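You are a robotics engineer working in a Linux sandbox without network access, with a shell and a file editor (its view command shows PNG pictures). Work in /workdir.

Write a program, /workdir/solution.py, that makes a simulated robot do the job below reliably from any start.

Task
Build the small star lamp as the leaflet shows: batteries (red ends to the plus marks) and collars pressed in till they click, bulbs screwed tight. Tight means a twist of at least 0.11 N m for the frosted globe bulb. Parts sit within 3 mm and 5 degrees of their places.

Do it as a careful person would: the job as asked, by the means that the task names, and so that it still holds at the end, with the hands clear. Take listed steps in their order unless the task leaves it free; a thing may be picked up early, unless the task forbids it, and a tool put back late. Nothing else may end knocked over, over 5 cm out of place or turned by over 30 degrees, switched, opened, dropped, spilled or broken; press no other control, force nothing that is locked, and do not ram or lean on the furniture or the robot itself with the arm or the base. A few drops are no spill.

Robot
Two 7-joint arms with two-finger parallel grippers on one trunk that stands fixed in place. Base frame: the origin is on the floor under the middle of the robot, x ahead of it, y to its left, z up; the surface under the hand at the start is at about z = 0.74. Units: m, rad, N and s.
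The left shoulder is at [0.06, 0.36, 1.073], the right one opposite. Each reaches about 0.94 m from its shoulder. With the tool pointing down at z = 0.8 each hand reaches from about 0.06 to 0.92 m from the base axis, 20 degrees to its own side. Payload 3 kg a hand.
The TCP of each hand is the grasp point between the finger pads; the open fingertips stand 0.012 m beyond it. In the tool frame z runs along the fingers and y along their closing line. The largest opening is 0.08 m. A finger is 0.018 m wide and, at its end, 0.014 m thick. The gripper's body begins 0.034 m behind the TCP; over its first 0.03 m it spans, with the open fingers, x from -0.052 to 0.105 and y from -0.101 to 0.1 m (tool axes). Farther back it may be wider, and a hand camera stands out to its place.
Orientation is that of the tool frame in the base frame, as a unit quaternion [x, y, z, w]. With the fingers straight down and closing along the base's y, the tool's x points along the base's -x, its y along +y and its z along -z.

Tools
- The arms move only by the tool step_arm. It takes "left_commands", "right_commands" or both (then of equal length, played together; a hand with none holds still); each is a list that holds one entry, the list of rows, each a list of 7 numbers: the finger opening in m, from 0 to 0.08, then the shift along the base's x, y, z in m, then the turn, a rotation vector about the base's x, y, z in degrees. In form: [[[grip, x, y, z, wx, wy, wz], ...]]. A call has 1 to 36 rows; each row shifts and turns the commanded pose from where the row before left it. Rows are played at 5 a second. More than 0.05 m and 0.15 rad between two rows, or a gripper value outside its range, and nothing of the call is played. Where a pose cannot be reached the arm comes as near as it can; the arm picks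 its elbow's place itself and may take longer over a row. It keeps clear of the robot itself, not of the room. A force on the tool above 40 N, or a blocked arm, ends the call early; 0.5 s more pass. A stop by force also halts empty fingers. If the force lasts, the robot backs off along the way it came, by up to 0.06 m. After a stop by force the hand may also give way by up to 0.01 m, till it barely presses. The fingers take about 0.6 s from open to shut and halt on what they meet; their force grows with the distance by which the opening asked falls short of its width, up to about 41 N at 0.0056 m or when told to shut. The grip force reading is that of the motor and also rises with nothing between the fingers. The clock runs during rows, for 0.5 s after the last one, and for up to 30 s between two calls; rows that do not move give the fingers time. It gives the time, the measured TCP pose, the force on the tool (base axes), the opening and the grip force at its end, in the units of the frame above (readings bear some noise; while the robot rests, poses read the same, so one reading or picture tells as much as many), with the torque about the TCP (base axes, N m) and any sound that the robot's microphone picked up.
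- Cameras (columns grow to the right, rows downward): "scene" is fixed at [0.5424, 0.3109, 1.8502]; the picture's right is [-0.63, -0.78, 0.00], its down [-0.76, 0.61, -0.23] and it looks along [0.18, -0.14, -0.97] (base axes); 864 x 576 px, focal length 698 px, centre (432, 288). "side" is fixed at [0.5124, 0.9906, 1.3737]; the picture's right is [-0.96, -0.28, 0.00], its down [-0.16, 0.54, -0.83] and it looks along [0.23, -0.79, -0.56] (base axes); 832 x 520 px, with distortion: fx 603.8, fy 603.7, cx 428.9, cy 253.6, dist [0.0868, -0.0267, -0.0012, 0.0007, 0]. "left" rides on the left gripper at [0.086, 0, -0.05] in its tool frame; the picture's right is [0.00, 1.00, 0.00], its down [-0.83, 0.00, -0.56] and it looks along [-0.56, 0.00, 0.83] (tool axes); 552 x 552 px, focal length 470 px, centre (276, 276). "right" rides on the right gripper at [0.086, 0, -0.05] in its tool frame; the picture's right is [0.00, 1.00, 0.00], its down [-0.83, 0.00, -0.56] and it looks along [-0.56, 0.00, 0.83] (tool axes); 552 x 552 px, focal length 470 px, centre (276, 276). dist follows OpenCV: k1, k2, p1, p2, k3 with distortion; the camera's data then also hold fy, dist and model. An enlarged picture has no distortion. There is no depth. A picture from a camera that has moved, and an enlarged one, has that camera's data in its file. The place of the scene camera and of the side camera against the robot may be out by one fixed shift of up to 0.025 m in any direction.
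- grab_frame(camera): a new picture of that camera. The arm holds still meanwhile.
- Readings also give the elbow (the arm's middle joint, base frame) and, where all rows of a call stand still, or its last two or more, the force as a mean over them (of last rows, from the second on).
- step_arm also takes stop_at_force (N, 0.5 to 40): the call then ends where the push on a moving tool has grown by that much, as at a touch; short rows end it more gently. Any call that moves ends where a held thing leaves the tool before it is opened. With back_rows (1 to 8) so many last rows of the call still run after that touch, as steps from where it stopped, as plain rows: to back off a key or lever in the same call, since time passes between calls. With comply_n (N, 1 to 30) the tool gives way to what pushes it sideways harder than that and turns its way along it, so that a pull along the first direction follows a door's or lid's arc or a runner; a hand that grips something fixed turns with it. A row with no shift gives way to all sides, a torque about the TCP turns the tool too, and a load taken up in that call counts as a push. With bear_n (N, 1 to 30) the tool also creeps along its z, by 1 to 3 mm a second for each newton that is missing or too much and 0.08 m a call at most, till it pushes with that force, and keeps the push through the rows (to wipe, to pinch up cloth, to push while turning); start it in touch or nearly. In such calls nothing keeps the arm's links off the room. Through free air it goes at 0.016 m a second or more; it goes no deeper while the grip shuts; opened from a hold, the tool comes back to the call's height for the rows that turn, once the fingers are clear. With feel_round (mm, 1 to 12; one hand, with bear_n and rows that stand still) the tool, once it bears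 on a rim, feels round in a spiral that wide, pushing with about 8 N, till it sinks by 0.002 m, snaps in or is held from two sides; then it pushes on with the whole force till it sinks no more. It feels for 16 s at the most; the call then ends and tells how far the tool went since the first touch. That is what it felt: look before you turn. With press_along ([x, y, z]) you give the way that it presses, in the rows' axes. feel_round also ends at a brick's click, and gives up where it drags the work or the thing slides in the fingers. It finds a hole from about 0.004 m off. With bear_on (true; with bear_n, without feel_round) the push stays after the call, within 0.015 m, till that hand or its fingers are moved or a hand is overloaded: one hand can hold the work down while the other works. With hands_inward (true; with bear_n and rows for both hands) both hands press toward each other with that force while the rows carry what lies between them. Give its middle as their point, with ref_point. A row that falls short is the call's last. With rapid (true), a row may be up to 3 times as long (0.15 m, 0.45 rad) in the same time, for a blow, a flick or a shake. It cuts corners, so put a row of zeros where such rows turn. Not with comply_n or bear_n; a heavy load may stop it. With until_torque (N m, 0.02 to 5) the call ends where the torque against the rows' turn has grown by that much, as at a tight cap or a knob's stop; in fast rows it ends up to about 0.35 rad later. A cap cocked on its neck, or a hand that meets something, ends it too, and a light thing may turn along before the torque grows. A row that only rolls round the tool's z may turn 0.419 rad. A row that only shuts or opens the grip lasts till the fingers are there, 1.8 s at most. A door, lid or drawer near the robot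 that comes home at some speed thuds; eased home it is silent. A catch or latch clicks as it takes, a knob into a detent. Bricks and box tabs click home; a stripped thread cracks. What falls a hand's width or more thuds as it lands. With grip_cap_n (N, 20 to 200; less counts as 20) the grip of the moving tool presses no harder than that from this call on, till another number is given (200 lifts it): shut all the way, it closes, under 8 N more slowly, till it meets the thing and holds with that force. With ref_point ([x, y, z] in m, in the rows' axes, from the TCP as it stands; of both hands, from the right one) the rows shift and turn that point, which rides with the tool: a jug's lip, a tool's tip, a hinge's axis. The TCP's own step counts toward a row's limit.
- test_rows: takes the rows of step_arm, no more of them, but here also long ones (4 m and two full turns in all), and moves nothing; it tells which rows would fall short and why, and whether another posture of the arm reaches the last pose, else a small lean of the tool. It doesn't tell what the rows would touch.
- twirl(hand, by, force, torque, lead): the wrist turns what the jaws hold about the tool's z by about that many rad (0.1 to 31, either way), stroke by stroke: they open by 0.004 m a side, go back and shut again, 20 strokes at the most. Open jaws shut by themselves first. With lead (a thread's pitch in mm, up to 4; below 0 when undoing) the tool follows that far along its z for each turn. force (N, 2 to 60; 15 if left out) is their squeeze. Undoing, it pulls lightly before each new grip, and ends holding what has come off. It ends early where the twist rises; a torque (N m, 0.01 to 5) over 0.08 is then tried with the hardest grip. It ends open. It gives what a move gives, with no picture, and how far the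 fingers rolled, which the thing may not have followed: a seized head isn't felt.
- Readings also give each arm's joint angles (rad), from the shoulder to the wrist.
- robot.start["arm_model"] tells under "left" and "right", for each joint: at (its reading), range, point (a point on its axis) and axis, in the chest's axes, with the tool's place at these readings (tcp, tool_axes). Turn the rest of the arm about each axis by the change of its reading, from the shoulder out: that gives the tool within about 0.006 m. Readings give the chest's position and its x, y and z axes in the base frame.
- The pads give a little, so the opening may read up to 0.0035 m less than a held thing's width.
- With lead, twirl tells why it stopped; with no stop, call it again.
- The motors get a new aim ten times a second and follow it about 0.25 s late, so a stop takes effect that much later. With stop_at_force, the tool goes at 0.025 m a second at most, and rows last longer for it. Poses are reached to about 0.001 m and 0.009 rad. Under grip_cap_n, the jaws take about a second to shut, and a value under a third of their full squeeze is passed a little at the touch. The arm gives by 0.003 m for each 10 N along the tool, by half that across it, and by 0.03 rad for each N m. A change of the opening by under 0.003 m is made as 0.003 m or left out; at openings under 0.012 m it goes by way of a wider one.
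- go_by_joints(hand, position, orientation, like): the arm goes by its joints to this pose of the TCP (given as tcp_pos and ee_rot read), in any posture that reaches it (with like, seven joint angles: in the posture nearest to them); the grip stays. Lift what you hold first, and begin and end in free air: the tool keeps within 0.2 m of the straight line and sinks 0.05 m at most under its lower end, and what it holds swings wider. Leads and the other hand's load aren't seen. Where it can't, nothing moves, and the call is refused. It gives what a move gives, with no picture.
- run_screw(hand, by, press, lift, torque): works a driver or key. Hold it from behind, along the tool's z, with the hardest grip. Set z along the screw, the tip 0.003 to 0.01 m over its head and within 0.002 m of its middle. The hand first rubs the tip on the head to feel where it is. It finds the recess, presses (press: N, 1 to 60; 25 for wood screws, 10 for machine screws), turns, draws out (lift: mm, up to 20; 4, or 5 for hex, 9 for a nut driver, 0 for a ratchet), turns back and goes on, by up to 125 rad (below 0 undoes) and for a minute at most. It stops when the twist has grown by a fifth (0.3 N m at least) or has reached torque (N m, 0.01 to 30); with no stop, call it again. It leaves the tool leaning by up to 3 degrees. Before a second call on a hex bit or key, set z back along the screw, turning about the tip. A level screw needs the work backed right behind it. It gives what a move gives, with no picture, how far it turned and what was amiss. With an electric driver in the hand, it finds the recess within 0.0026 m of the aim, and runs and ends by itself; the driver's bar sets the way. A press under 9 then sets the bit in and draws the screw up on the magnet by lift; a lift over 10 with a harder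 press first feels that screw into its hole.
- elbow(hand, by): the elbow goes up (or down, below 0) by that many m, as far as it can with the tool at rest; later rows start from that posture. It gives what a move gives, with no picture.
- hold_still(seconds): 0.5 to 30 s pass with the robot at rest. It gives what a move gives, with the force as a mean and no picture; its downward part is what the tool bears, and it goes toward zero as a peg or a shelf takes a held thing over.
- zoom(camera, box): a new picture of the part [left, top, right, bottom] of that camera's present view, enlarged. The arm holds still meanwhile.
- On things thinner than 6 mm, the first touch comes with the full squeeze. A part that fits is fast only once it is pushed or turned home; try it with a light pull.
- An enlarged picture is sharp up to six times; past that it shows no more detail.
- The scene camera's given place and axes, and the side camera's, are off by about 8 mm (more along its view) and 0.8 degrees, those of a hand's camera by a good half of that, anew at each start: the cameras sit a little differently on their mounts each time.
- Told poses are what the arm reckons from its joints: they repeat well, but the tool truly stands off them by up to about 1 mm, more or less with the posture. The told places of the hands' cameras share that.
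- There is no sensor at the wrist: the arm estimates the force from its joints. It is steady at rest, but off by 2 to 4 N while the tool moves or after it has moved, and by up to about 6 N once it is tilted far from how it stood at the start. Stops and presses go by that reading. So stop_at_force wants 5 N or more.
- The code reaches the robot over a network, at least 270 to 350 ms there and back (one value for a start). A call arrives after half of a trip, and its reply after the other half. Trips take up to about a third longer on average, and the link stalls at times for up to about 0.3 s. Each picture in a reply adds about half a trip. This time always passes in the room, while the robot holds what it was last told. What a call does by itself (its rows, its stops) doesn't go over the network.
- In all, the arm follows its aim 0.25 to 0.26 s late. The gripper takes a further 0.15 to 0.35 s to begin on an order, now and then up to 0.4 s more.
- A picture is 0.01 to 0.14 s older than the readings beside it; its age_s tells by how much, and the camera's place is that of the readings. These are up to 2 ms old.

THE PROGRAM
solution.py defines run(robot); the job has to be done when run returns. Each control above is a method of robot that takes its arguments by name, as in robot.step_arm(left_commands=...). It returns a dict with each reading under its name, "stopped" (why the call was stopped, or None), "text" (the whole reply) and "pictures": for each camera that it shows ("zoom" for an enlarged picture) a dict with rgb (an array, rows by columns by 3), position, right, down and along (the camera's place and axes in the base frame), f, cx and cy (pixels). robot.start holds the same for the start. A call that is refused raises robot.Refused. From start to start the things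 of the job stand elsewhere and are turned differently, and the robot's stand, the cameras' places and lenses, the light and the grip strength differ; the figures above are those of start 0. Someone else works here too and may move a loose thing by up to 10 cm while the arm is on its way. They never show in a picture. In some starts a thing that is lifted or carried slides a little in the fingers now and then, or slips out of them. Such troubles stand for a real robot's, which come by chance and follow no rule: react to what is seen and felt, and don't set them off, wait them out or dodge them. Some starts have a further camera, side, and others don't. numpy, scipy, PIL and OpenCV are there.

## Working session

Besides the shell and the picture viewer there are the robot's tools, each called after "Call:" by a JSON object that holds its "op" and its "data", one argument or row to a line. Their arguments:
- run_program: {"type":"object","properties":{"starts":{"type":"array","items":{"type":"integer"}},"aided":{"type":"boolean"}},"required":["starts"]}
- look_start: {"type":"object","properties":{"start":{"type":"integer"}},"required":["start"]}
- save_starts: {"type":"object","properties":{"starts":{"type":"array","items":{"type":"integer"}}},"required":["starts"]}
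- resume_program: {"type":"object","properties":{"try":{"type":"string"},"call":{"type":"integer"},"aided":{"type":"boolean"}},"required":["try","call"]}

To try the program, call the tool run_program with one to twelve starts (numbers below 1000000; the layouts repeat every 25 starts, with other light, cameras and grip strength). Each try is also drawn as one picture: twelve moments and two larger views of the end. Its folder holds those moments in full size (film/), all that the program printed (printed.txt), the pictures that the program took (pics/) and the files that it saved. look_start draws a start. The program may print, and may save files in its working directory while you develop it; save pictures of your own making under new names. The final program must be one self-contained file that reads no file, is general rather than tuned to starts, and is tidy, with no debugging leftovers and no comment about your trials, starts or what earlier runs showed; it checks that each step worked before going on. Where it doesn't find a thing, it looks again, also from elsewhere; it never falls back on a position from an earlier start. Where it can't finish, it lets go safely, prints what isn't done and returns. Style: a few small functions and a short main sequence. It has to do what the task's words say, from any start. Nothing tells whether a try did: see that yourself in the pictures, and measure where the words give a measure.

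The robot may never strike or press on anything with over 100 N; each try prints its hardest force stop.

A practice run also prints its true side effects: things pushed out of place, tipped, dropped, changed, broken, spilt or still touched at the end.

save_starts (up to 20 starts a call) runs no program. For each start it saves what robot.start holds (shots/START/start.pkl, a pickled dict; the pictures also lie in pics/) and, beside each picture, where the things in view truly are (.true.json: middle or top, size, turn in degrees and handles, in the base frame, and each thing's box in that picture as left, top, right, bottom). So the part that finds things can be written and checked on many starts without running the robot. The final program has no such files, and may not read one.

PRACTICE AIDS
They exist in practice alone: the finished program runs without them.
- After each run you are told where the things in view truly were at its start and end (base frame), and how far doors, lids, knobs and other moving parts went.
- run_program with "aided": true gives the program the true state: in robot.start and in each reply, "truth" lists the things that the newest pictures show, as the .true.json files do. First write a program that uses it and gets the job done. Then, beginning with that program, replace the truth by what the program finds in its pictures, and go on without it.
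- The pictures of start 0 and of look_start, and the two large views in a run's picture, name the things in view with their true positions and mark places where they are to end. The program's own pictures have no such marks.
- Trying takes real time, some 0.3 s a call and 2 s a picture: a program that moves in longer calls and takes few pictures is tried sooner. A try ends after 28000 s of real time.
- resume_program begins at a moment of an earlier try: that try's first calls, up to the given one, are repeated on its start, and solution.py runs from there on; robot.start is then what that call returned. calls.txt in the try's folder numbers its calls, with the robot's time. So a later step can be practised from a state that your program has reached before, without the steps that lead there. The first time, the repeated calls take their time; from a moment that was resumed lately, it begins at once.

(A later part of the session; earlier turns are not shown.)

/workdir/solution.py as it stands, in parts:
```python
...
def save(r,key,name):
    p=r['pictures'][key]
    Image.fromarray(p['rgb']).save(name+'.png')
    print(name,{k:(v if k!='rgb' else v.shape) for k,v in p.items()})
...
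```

View /workdir/view/a.png

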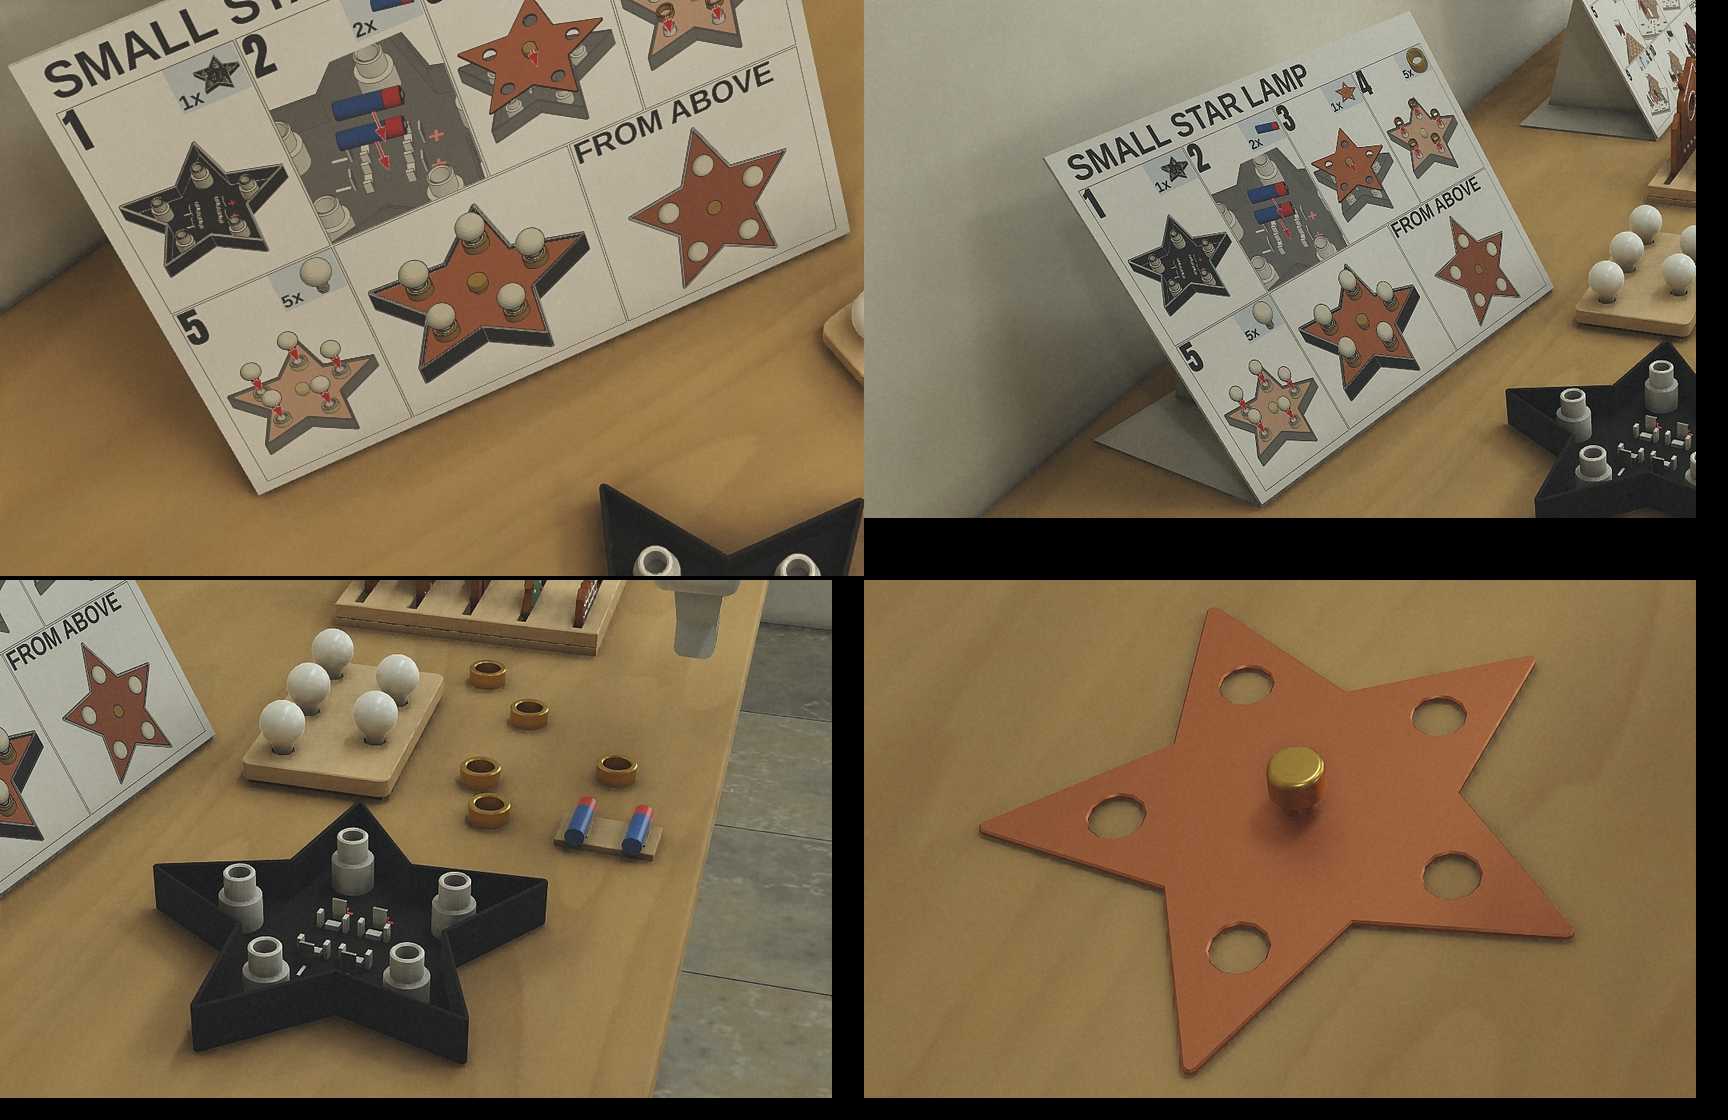

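View /workdir/view/b.png

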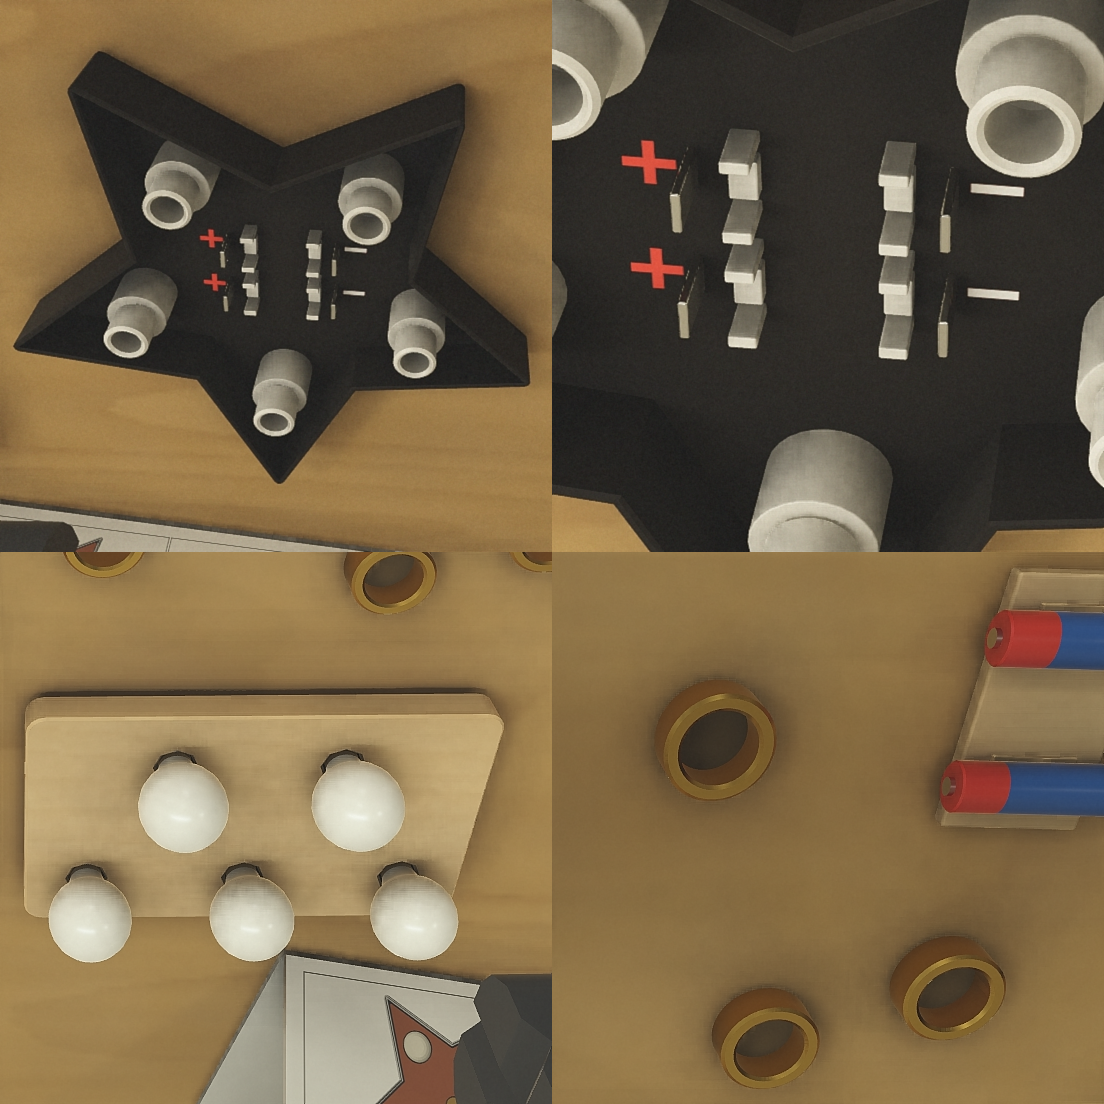

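View /workdir/runs/003_start0/film.png

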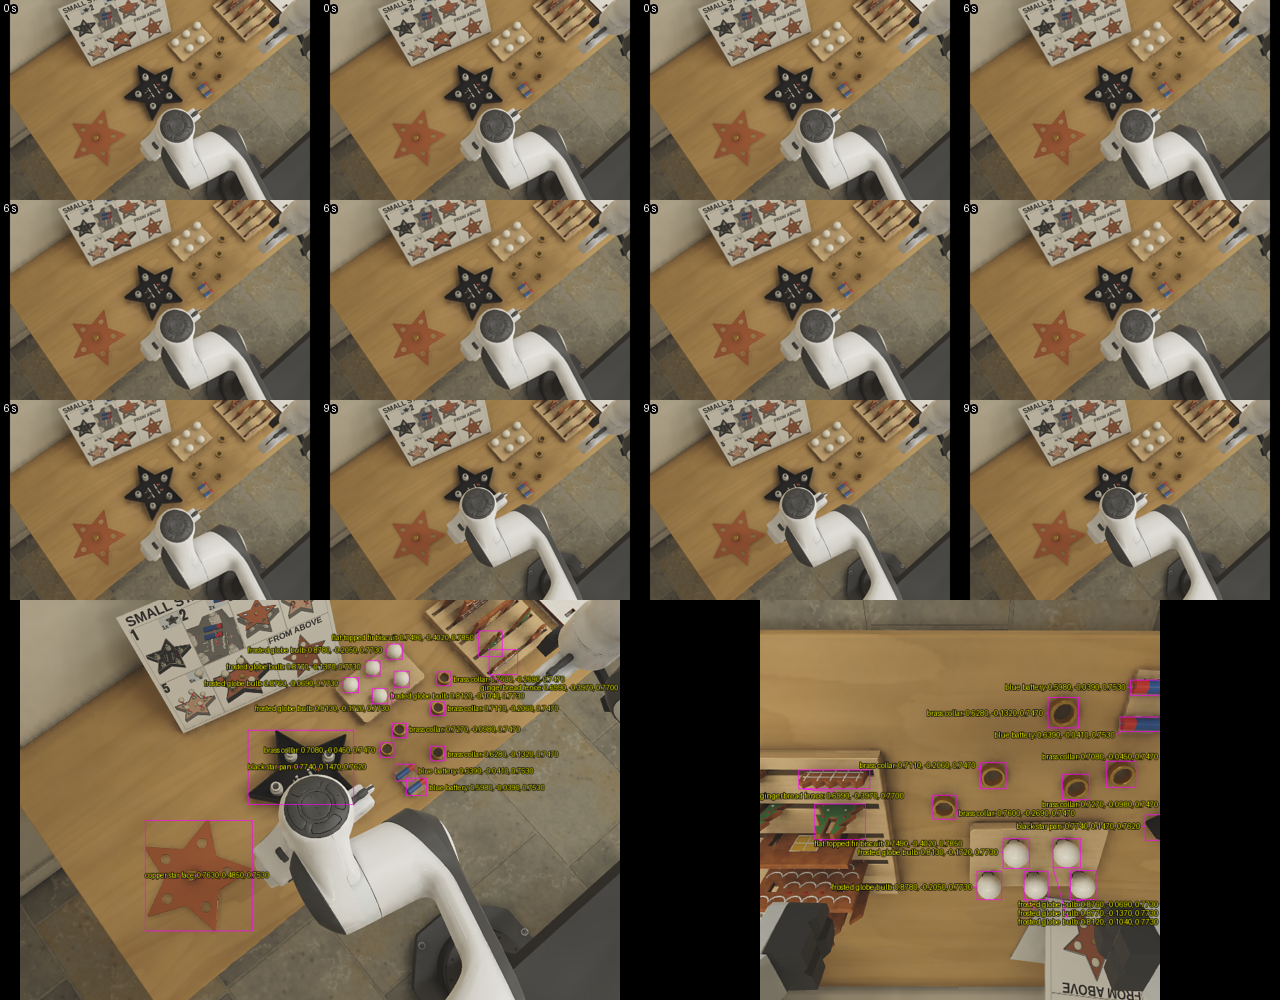

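```bash
mkdir -p /workdir/dev; cd /workdir/dev; cat > lib0.py <<'E'
import numpy as np, pickle, cv2
from scipy.spatial.transform import Rotation as Rot
DOWN=Rot.from_quat([0,1,0,0])
def tool(yaw=0,tilt=0,lean=None):
    """yaw about vertical (deg); tilt: fingers point forward (along the yawed x) by that many deg"""
    return Rot.from_euler('z',yaw,degrees=True)*Rot.from_euler('y',-tilt,degrees=True)*DOWN
LOG=[]
def brief(r,side):
    t=[l for l in r['text'].split('\n') if not l.startswith(('chest','left_joint','right_joint','left_elbow','right_elbow','left joints','right joints', 'right_' if side=='left' else 'left_'))]
    return ' | '.join(t)
class Arm:
    def __init__(s,robot,side):
        s.robot=robot; s.side=side; s.read(robot.start); s.grip=min(0.08,s.opening)
    def read(s,r):
        k=s.side
        s.p=np.array(r[k+'_tcp_pos']); s.R=Rot.from_quat(r[k+'_ee_rot']); s.opening=r[k+'_opening']; s.f=np.array(r[k+'_ft_force']); s.last=r
    def rows(s,rows,quiet=False,**kw):
        for i in range(0,len(rows),36):
            r=s.robot.step_arm(**{s.side+'_commands':[[[float(x) for x in row] for row in rows[i:i+36]]]},**kw)
            s.read(r)
            if not quiet: print('   ',brief(r,s.side))
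            if r['stopped']: break
        return r
    def go(s,p=None,R=None,grip=None,step=0.03,rstep=0.12,hold=0,**kw):
        p=s.p if p is None else np.array(p,float); R=s.R if R is None else R
        if grip is not None: s.grip=grip
        d=p-s.p; w=(R*s.R.inv()).as_rotvec()
        n=max(1,int(np.ceil(max(np.linalg.norm(d)/step,np.linalg.norm(w)/rstep))))
        return s.rows([[s.grip,*(d/n),*np.degrees(w/n)]]*n+[[s.grip,0,0,0,0,0,0]]*hold,**kw)
    def by(s,d,**kw): return s.go(s.p+np.array(d),**kw)
    def jaws(s,g,**kw):
        s.grip=g; return s.rows([[g,0,0,0,0,0,0]],**kw)
    def pic(s,name,box=None,cam=None):
        r=s.robot.grab_frame(camera=cam or s.side) if box is None else s.robot.zoom(camera=cam or s.side,box=box)
        p=dict(r['pictures']['zoom' if box else (cam or s.side)]); p['tcp']=s.p.copy(); p['quat']=s.R.as_quat(); p['truth']=r.get('truth'); p['opening']=s.opening
        pickle.dump(p,open(name+'.pkl','wb')); cv2.imwrite(name+'.png',p['rgb'][...,::-1]); return p
def truth(robot,name,cam='scene'):
    r=robot.grab_frame(camera=cam)
    return [t for t in r['truth'] if name in t['name']]
E
cat > e1.py <<'E'
def run(robot):
    L=Arm(robot,'left'); R=Arm(robot,'right')
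    c=np.array([0.774,0.147,0.76])
    k=0
    for yaw,tilt,d in [(0,0,0.30),(0,0,0.2),(0,-30,0.3),(0,-30,0.2),(-60,0,0.25),(-90,-15,0.25),(60,0,0.25),(0,15,0.25)]:
        Rm=tool(yaw,tilt)
        along=Rm.apply([-0.56,0,0.83]); cam=c-along*d+0
        p=cam-Rm.apply([0.086,0,-0.05])
        print('target',p.round(4),Rm.as_quat().round(4))
        L.go(p,Rm)
        r=robot.hold_still(seconds=0.5); L.read(r); print(brief(r,'left'))
        L.pic(f'pan{k}')
        if k in (1,3,5,7): L.pic(f'pan{k}z',[176,176,376,376])
        k+=1
    L.go([0.70,0.48,0.93],tool())
    L.pic('face0'); L.pic('face0z',[176,176,376,376])
    L.go([0.70,0.48,0.80],tool(0,20))
    L.pic('face1')
    for g in (0.08,0.04,0.02,0.0):
        L.jaws(g); L.pic(f'fing{int(g*1000)}')
    L.go([0.65,0.4,0.9],tool(0,0))
    L.pic('sidefing',cam='side')
    R.go([0.60,-0.07,0.86],tool()); R.pic('bat0')
    R.go([0.58,-0.04,0.82],tool()); R.pic('bat1')
    R.go([0.76,-0.137,0.87],tool(0,20)); R.pic('bulb0'); R.pic('bulb0z',[176,176,376,376])
    R.go([0.66,-0.206,0.80],tool(0,10)); R.pic('col0')
E
cat lib0.py e1.py > ../solution.py
```

```text
(no output)
```

Call:
{"op": "run_program", "data": {
  "starts": [0],
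  "aided": true
}}

```text
start 0: the program ran to its end; ended at 63 s after 52 calls; force stops 0; side effects: none; picture: runs/004_start0/film.png
truly, at the start (base frame, m): black star pan middle [0.774, 0.147, 0.762], turned -96.0 degrees; copper star face middle [0.763, 0.485, 0.753], turned -68.0 degrees; blue battery middle [0.598, -0.039, 0.753], turned -92.0 degrees; blue battery middle [0.639, -0.041, 0.753], turned -91.0 degrees; brass collar middle [0.708, -0.045, 0.747], turned -114.0 degrees; brass collar middle [0.727, -0.098, 0.747], turned -84.0 degrees; brass collar middle [0.711, -0.206, 0.747], turned -89.0 degrees; brass collar middle [0.628, -0.132, 0.747], turned -114.0 degrees; brass collar middle [0.76, -0.269, 0.747], turned -68.0 degrees; frosted globe bulb middle [0.876, -0.069, 0.773], turned -89.0 degrees; frosted globe bulb middle [0.877, -0.137, 0.773], turned -89.0 degrees; frosted globe bulb middle [0.878, -0.205, 0.773], turned -89.0 degrees; frosted globe bulb middle [0.812, -0.104, 0.773], turned -89.0 degrees; frosted globe bulb middle [0.813, -0.172, 0.773], turned -89.0 degrees; gingerbread fence middle [0.699, -0.397, 0.77], turned -90.0 degrees; flat-topped fir biscuit middle [0.749, -0.402, 0.785], turned -90.0 degrees
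truly, at the end (base frame, m): black star pan middle [0.774, 0.147, 0.762], turned -96.0 degrees; copper star face middle [0.763, 0.485, 0.753], turned -68.0 degrees; blue battery middle [0.598, -0.039, 0.753], turned -92.0 degrees; blue battery middle [0.639, -0.041, 0.753], turned -91.0 degrees; brass collar middle [0.708, -0.045, 0.747], turned -114.0 degrees; brass collar middle [0.727, -0.098, 0.747], turned -84.0 degrees; brass collar middle [0.711, -0.206, 0.747], turned -89.0 degrees; brass collar middle [0.628, -0.132, 0.747], turned -114.0 degrees; brass collar middle [0.76, -0.269, 0.747], turned -68.0 degrees; frosted globe bulb middle [0.876, -0.069, 0.773], turned -89.0 degrees; frosted globe bulb middle [0.877, -0.137, 0.773], turned -89.0 degrees; frosted globe bulb middle [0.878, -0.205, 0.773], turned -89.0 degrees; frosted globe bulb middle [0.812, -0.104, 0.773], turned -89.0 degrees; frosted globe bulb middle [0.813, -0.172, 0.773], turned -89.0 degrees; battery rest middle [0.619, -0.04, 0.744], turned -92.0 degrees; gingerbread fence middle [0.699, -0.397, 0.77], turned -90.0 degrees
eft_ee_rot: [0.003, 1.0, 0.001, -0.002] | left_ft_force: [0.4, -1.3, 0.3] | left_torque: [0.0, 0.0, 0.15] | left_opening: 0.0801 | left_grip_force: 0.1
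    time_s: 41.8 | left_tcp_pos: [0.6996, 0.4792, 0.8004] | left_ee_rot: [-0.001, 0.984, -0.001, 0.177] | left_ft_force: [0.5, 1.2, -0.2] | left_torque: [-0.29, 0.04, 0.12] | left_opening: 0.0801 | left_grip_force: 0.1
    time_s: 43.3 | left_tcp_pos: [0.6995, 0.4794, 0.8002] | left_ee_rot: [-0.001, 0.984, -0.001, 0.177] | left_ft_force: [0.6, 0.8, -0.2] | left_mean force: [0.69, 0.83, -0.2] | left_torque: [-0.11, 0.05, 0.11] | left_opening: 0.0801 | left_grip_force: 0.0
    time_s: 45.2 | left_tcp_pos: [0.6994, 0.4794, 0.8002] | left_ee_rot: [-0.001, 0.984, -0.001, 0.177] | left_ft_force: [0.7, 0.8, -0.2] | left_mean force: [0.69, 0.82, -0.21] | left_torque: [-0.12, 0.05, 0.11] | left_opening: 0.04 | left_grip_force: 0.0
    time_s: 47.1 | left_tcp_pos: [0.6995, 0.4794, 0.8002] | left_ee_rot: [-0.001, 0.984, -0.001, 0.177] | left_ft_force: [0.7, 0.8, -0.2] | left_mean force: [0.74, 0.82, -0.17] | left_torque: [-0.13, 0.05, 0.12] | left_opening: 0.02 | left_grip_force: 0.0
    time_s: 49.0 | left_tcp_pos: [0.6995, 0.4794, 0.8002] | left_ee_rot: [-0.001, 0.984, -0.001, 0.177] | left_ft_force: [0.8, 0.8, -0.2] | left_mean force: [0.75, 0.83, -0.17] | left_torque: [-0.13, 0.06, 0.12] | left_opening: 0.0 | left_grip_force: 31.6
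    time_s: 51.3 | left_tcp_pos: [0.6501, 0.4003, 0.8996] | left_ee_rot: [0.001, 1.0, 0.004, -0.001] | left_ft_force: [0.7, -0.2, -1.2] | left_torque: [0.03, 0.12, 0.13] | left_opening: 0.0 | left_grip_force: 31.6
    time_s: 54.7 | right_tcp_pos: [0.5996, -0.0698, 0.8598] | right_ee_rot: [0.0, 1.0, -0.001, 0.0] | right_ft_force: [-0.1, 0.6, 0.1] | right_torque: [-0.2, -0.19, -0.13] | right_opening: 0.0801 | right_grip_force: 0.0
    time_s: 56.5 | right_tcp_pos: [0.5799, -0.0406, 0.8201] | right_ee_rot: [0.0, 1.0, -0.001, 0.0] | right_ft_force: [-0.1, -0.8, 0.4] | right_torque: [0.15, -0.08, 0.15] | right_opening: 0.0801 | right_grip_force: 0.0
    time_s: 59.4 | right_tcp_pos: [0.7603, -0.1369, 0.869] | right_ee_rot: [-0.002, 0.985, 0.002, 0.171] | right_ft_force: [-0.4, 1.2, -1.1] | right_torque: [-0.42, -0.03, -0.07] | right_opening: 0.0801 | right_grip_force: 0.0
    time_s: 62.2 | right_tcp_pos: [0.6595, -0.2055, 0.801] | right_ee_rot: [0.001, 0.996, 0.001, 0.093] | right_ft_force: [0.4, 0.7, 0.1] | right_torque: [-0.33, -0.1, -0.05] | right_opening: 0.0801 | right_grip_force: 0.0
```

```bash
cd /workdir; cat > dev/mont.py <<'E'
import sys
from PIL import Image, ImageDraw
def mont(files,out,cols=3,size=None):
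    ims=[Image.open(f).convert('RGB') for f in files]
    if size: ims=[i.resize((size,int(size*i.height/i.width)),Image.LANCZOS) for i in ims]
    w=max(i.width for i in ims); h=max(i.height for i in ims)
    rows=(len(ims)+cols-1)//cols
    W=Image.new('RGB',(w*cols,h*rows)); d=ImageDraw.Draw(W)
    for k,i in enumerate(ims):
        W.paste(i,((k%cols)*w,(k//cols)*h)); d.text(((k%cols)*w+3,(k//cols)*h+3),files[k].split('/')[-1],fill=(255,255,0))
    W.save(out)
if __name__=='__main__':
    a=sys.argv; mont(a[4:],'/workdir/view/'+a[1]+'.png',int(a[2]),int(a[3]) or None)
E
cd runs/004_start0; cut -c1-200 printed.txt | head -26; python3 ../../dev/mont.py a 3 0 pan1.png pan3.png pan5.png pan1z.png pan3z.png pan5z.png pan4.png pan6.png pan7.png;  python3 ../../dev/mont.py b 3 0 face0.png face1.png fing40.png fing20.png fing0.png bat1.png bulb0.png bulb0z.png col0.png
```

```text
target [0.692 0.147 0.959] [0. 1. 0. 0.]
    time_s: 2.1 | left_tcp_pos: [0.6918, 0.147, 0.9595] | left_ee_rot: [0.0, 1.0, 0.0, -0.001] | left_ft_force: [0.6, 0.0, 1.1] | left_torque: [-0.02, -0.04, 0.18] | left_opening: 0.0801 | left_grip_f
time_s: 3.4 | left_tcp_pos: [0.6919, 0.1472, 0.9591] | left_ee_rot: [0.0, 1.0, 0.0, 0.0] | left_ft_force: [0.7, 0.1, 0.8] | left_mean force: [0.7, 0.07, 0.82] | left_torque: [0.04, -0.08, 0.16] | left
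target [0.748 0.147 0.876] [0. 1. 0. 0.]
    time_s: 5.5 | left_tcp_pos: [0.7481, 0.1464, 0.8773] | left_ee_rot: [0.0, 1.0, 0.0, 0.0] | left_ft_force: [0.0, -0.3, 2.4] | left_torque: [0.11, -0.18, 0.04] | left_opening: 0.0801 | left_grip_for
time_s: 6.8 | left_tcp_pos: [0.7483, 0.1469, 0.8758] | left_ee_rot: [0.0, 1.0, 0.0, 0.0] | left_ft_force: [-0.4, -0.6, 2.0] | left_mean force: [-0.31, -0.65, 2.04] | left_torque: [0.09, -0.27, 0.13] |
target [0.8025 0.147  0.9733] [ 0.      0.9659  0.     -0.2588]
    time_s: 9.5 | left_tcp_pos: [0.7756, 0.1464, 0.9278] | left_ee_rot: [0.001, 0.991, -0.002, -0.135] | left_ft_force: [-1.0, -1.3, 0.5] | left_torque: [0.23, -0.2, 0.24] | left_opening: 0.0801 | lef
time_s: 10.8 | left_tcp_pos: [0.7754, 0.1467, 0.9276] | left_ee_rot: [0.001, 0.991, -0.001, -0.136] | left_ft_force: [-0.9, -1.4, 0.7] | left_mean force: [-0.86, -1.39, 0.64] | left_torque: [0.27, -0.
target [0.8095 0.147  0.8735] [ 0.      0.9659  0.     -0.2588]
    time_s: 12.4 | left_tcp_pos: [0.7751, 0.1478, 0.9256] | left_ee_rot: [0.001, 0.99, -0.001, -0.138] | left_ft_force: [-0.5, -2.0, 1.5] | left_torque: [0.24, -0.36, 0.17] | left_opening: 0.0801 | le
time_s: 13.7 | left_tcp_pos: [0.775, 0.1478, 0.9256] | left_ee_rot: [0.001, 0.99, -0.001, -0.138] | left_ft_force: [-0.5, -1.9, 1.9] | left_mean force: [-0.52, -1.95, 1.86] | left_torque: [0.26, -0.37
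target [0.747  0.1938 0.9175] [0.5   0.866 0.    0.   ]
    time_s: 17.4 | left_tcp_pos: [0.7472, 0.1934, 0.9174] | left_ee_rot: [0.5, 0.866, 0.002, 0.001] | left_ft_force: [0.2, -0.1, 0.8] | left_torque: [0.03, -0.14, 0.0] | left_opening: 0.0801 | left_gr
time_s: 18.8 | left_tcp_pos: [0.7467, 0.1937, 0.9177] | left_ee_rot: [0.498, 0.867, 0.003, 0.0] | left_ft_force: [0.1, -0.2, 0.6] | left_mean force: [0.08, -0.25, 0.67] | left_torque: [0.07, -0.24, -0
target [0.774  0.1584 0.9261] [ 0.7011  0.7011  0.0923 -0.0923]
    time_s: 21.2 | left_tcp_pos: [0.7743, 0.1582, 0.9263] | left_ee_rot: [0.702, 0.7, 0.089, -0.093] | left_ft_force: [-1.3, -0.1, 0.1] | left_torque: [0.01, -0.09, 0.05] | left_opening: 0.0801 | left
time_s: 22.5 | left_tcp_pos: [0.7743, 0.1581, 0.9265] | left_ee_rot: [0.701, 0.701, 0.09, -0.092] | left_ft_force: [-1.2, -0.2, 0.3] | left_mean force: [-1.23, -0.15, 0.26] | left_torque: [0.01, -0.08
target [0.747  0.1002 0.9175] [-0.5    0.866  0.     0.   ]
    time_s: 28.7 | left_tcp_pos: [0.7477, 0.1006, 0.9175] | left_ee_rot: [-0.502, 0.865, -0.002, -0.001] | left_ft_force: [1.0, 0.1, 0.1] | left_torque: [-0.02, 0.05, 0.2] | left_opening: 0.0801 | lef
time_s: 30.0 | left_tcp_pos: [0.7477, 0.1007, 0.9172] | left_ee_rot: [-0.5, 0.866, -0.002, -0.001] | left_ft_force: [1.2, 0.1, 0.2] | left_mean force: [1.2, 0.16, 0.13] | left_torque: [0.01, 0.09, 0.1
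target [0.6811 0.147  0.8982] [0.     0.9914 0.     0.1305]
    time_s: 33.2 | left_tcp_pos: [0.6807, 0.1463, 0.8986] | left_ee_rot: [0.001, 0.991, -0.001, 0.132] | left_ft_force: [1.1, 0.2, -0.1] | left_torque: [0.03, -0.04, 0.11] | left_opening: 0.0801 | lef
time_s: 34.5 | left_tcp_pos: [0.6808, 0.1463, 0.8984] | left_ee_rot: [-0.002, 0.991, -0.001, 0.131] | left_ft_force: [0.7, 0.0, 0.0] | left_mean force: [0.73, 0.02, 0.0] | left_torque: [0.08, -0.06, 0
    time_s: 38.9 | left_tcp_pos: [0.7009, 0.4806, 0.9293] | left_ee_rot: [0.003, 1.0, 0.001, -0.002] | left_ft_force: [0.4, -1.3, 0.3] | left_torque: [0.0, 0.0, 0.15] | left_opening: 0.0801 | left_gri
    time_s: 41.8 | left_tcp_pos: [0.6996, 0.4792, 0.8004] | left_ee_rot: [-0.001, 0.984, -0.001, 0.177] | left_ft_force: [0.5, 1.2, -0.2] | left_torque: [-0.29, 0.04, 0.12] | left_opening: 0.0801 | le
```

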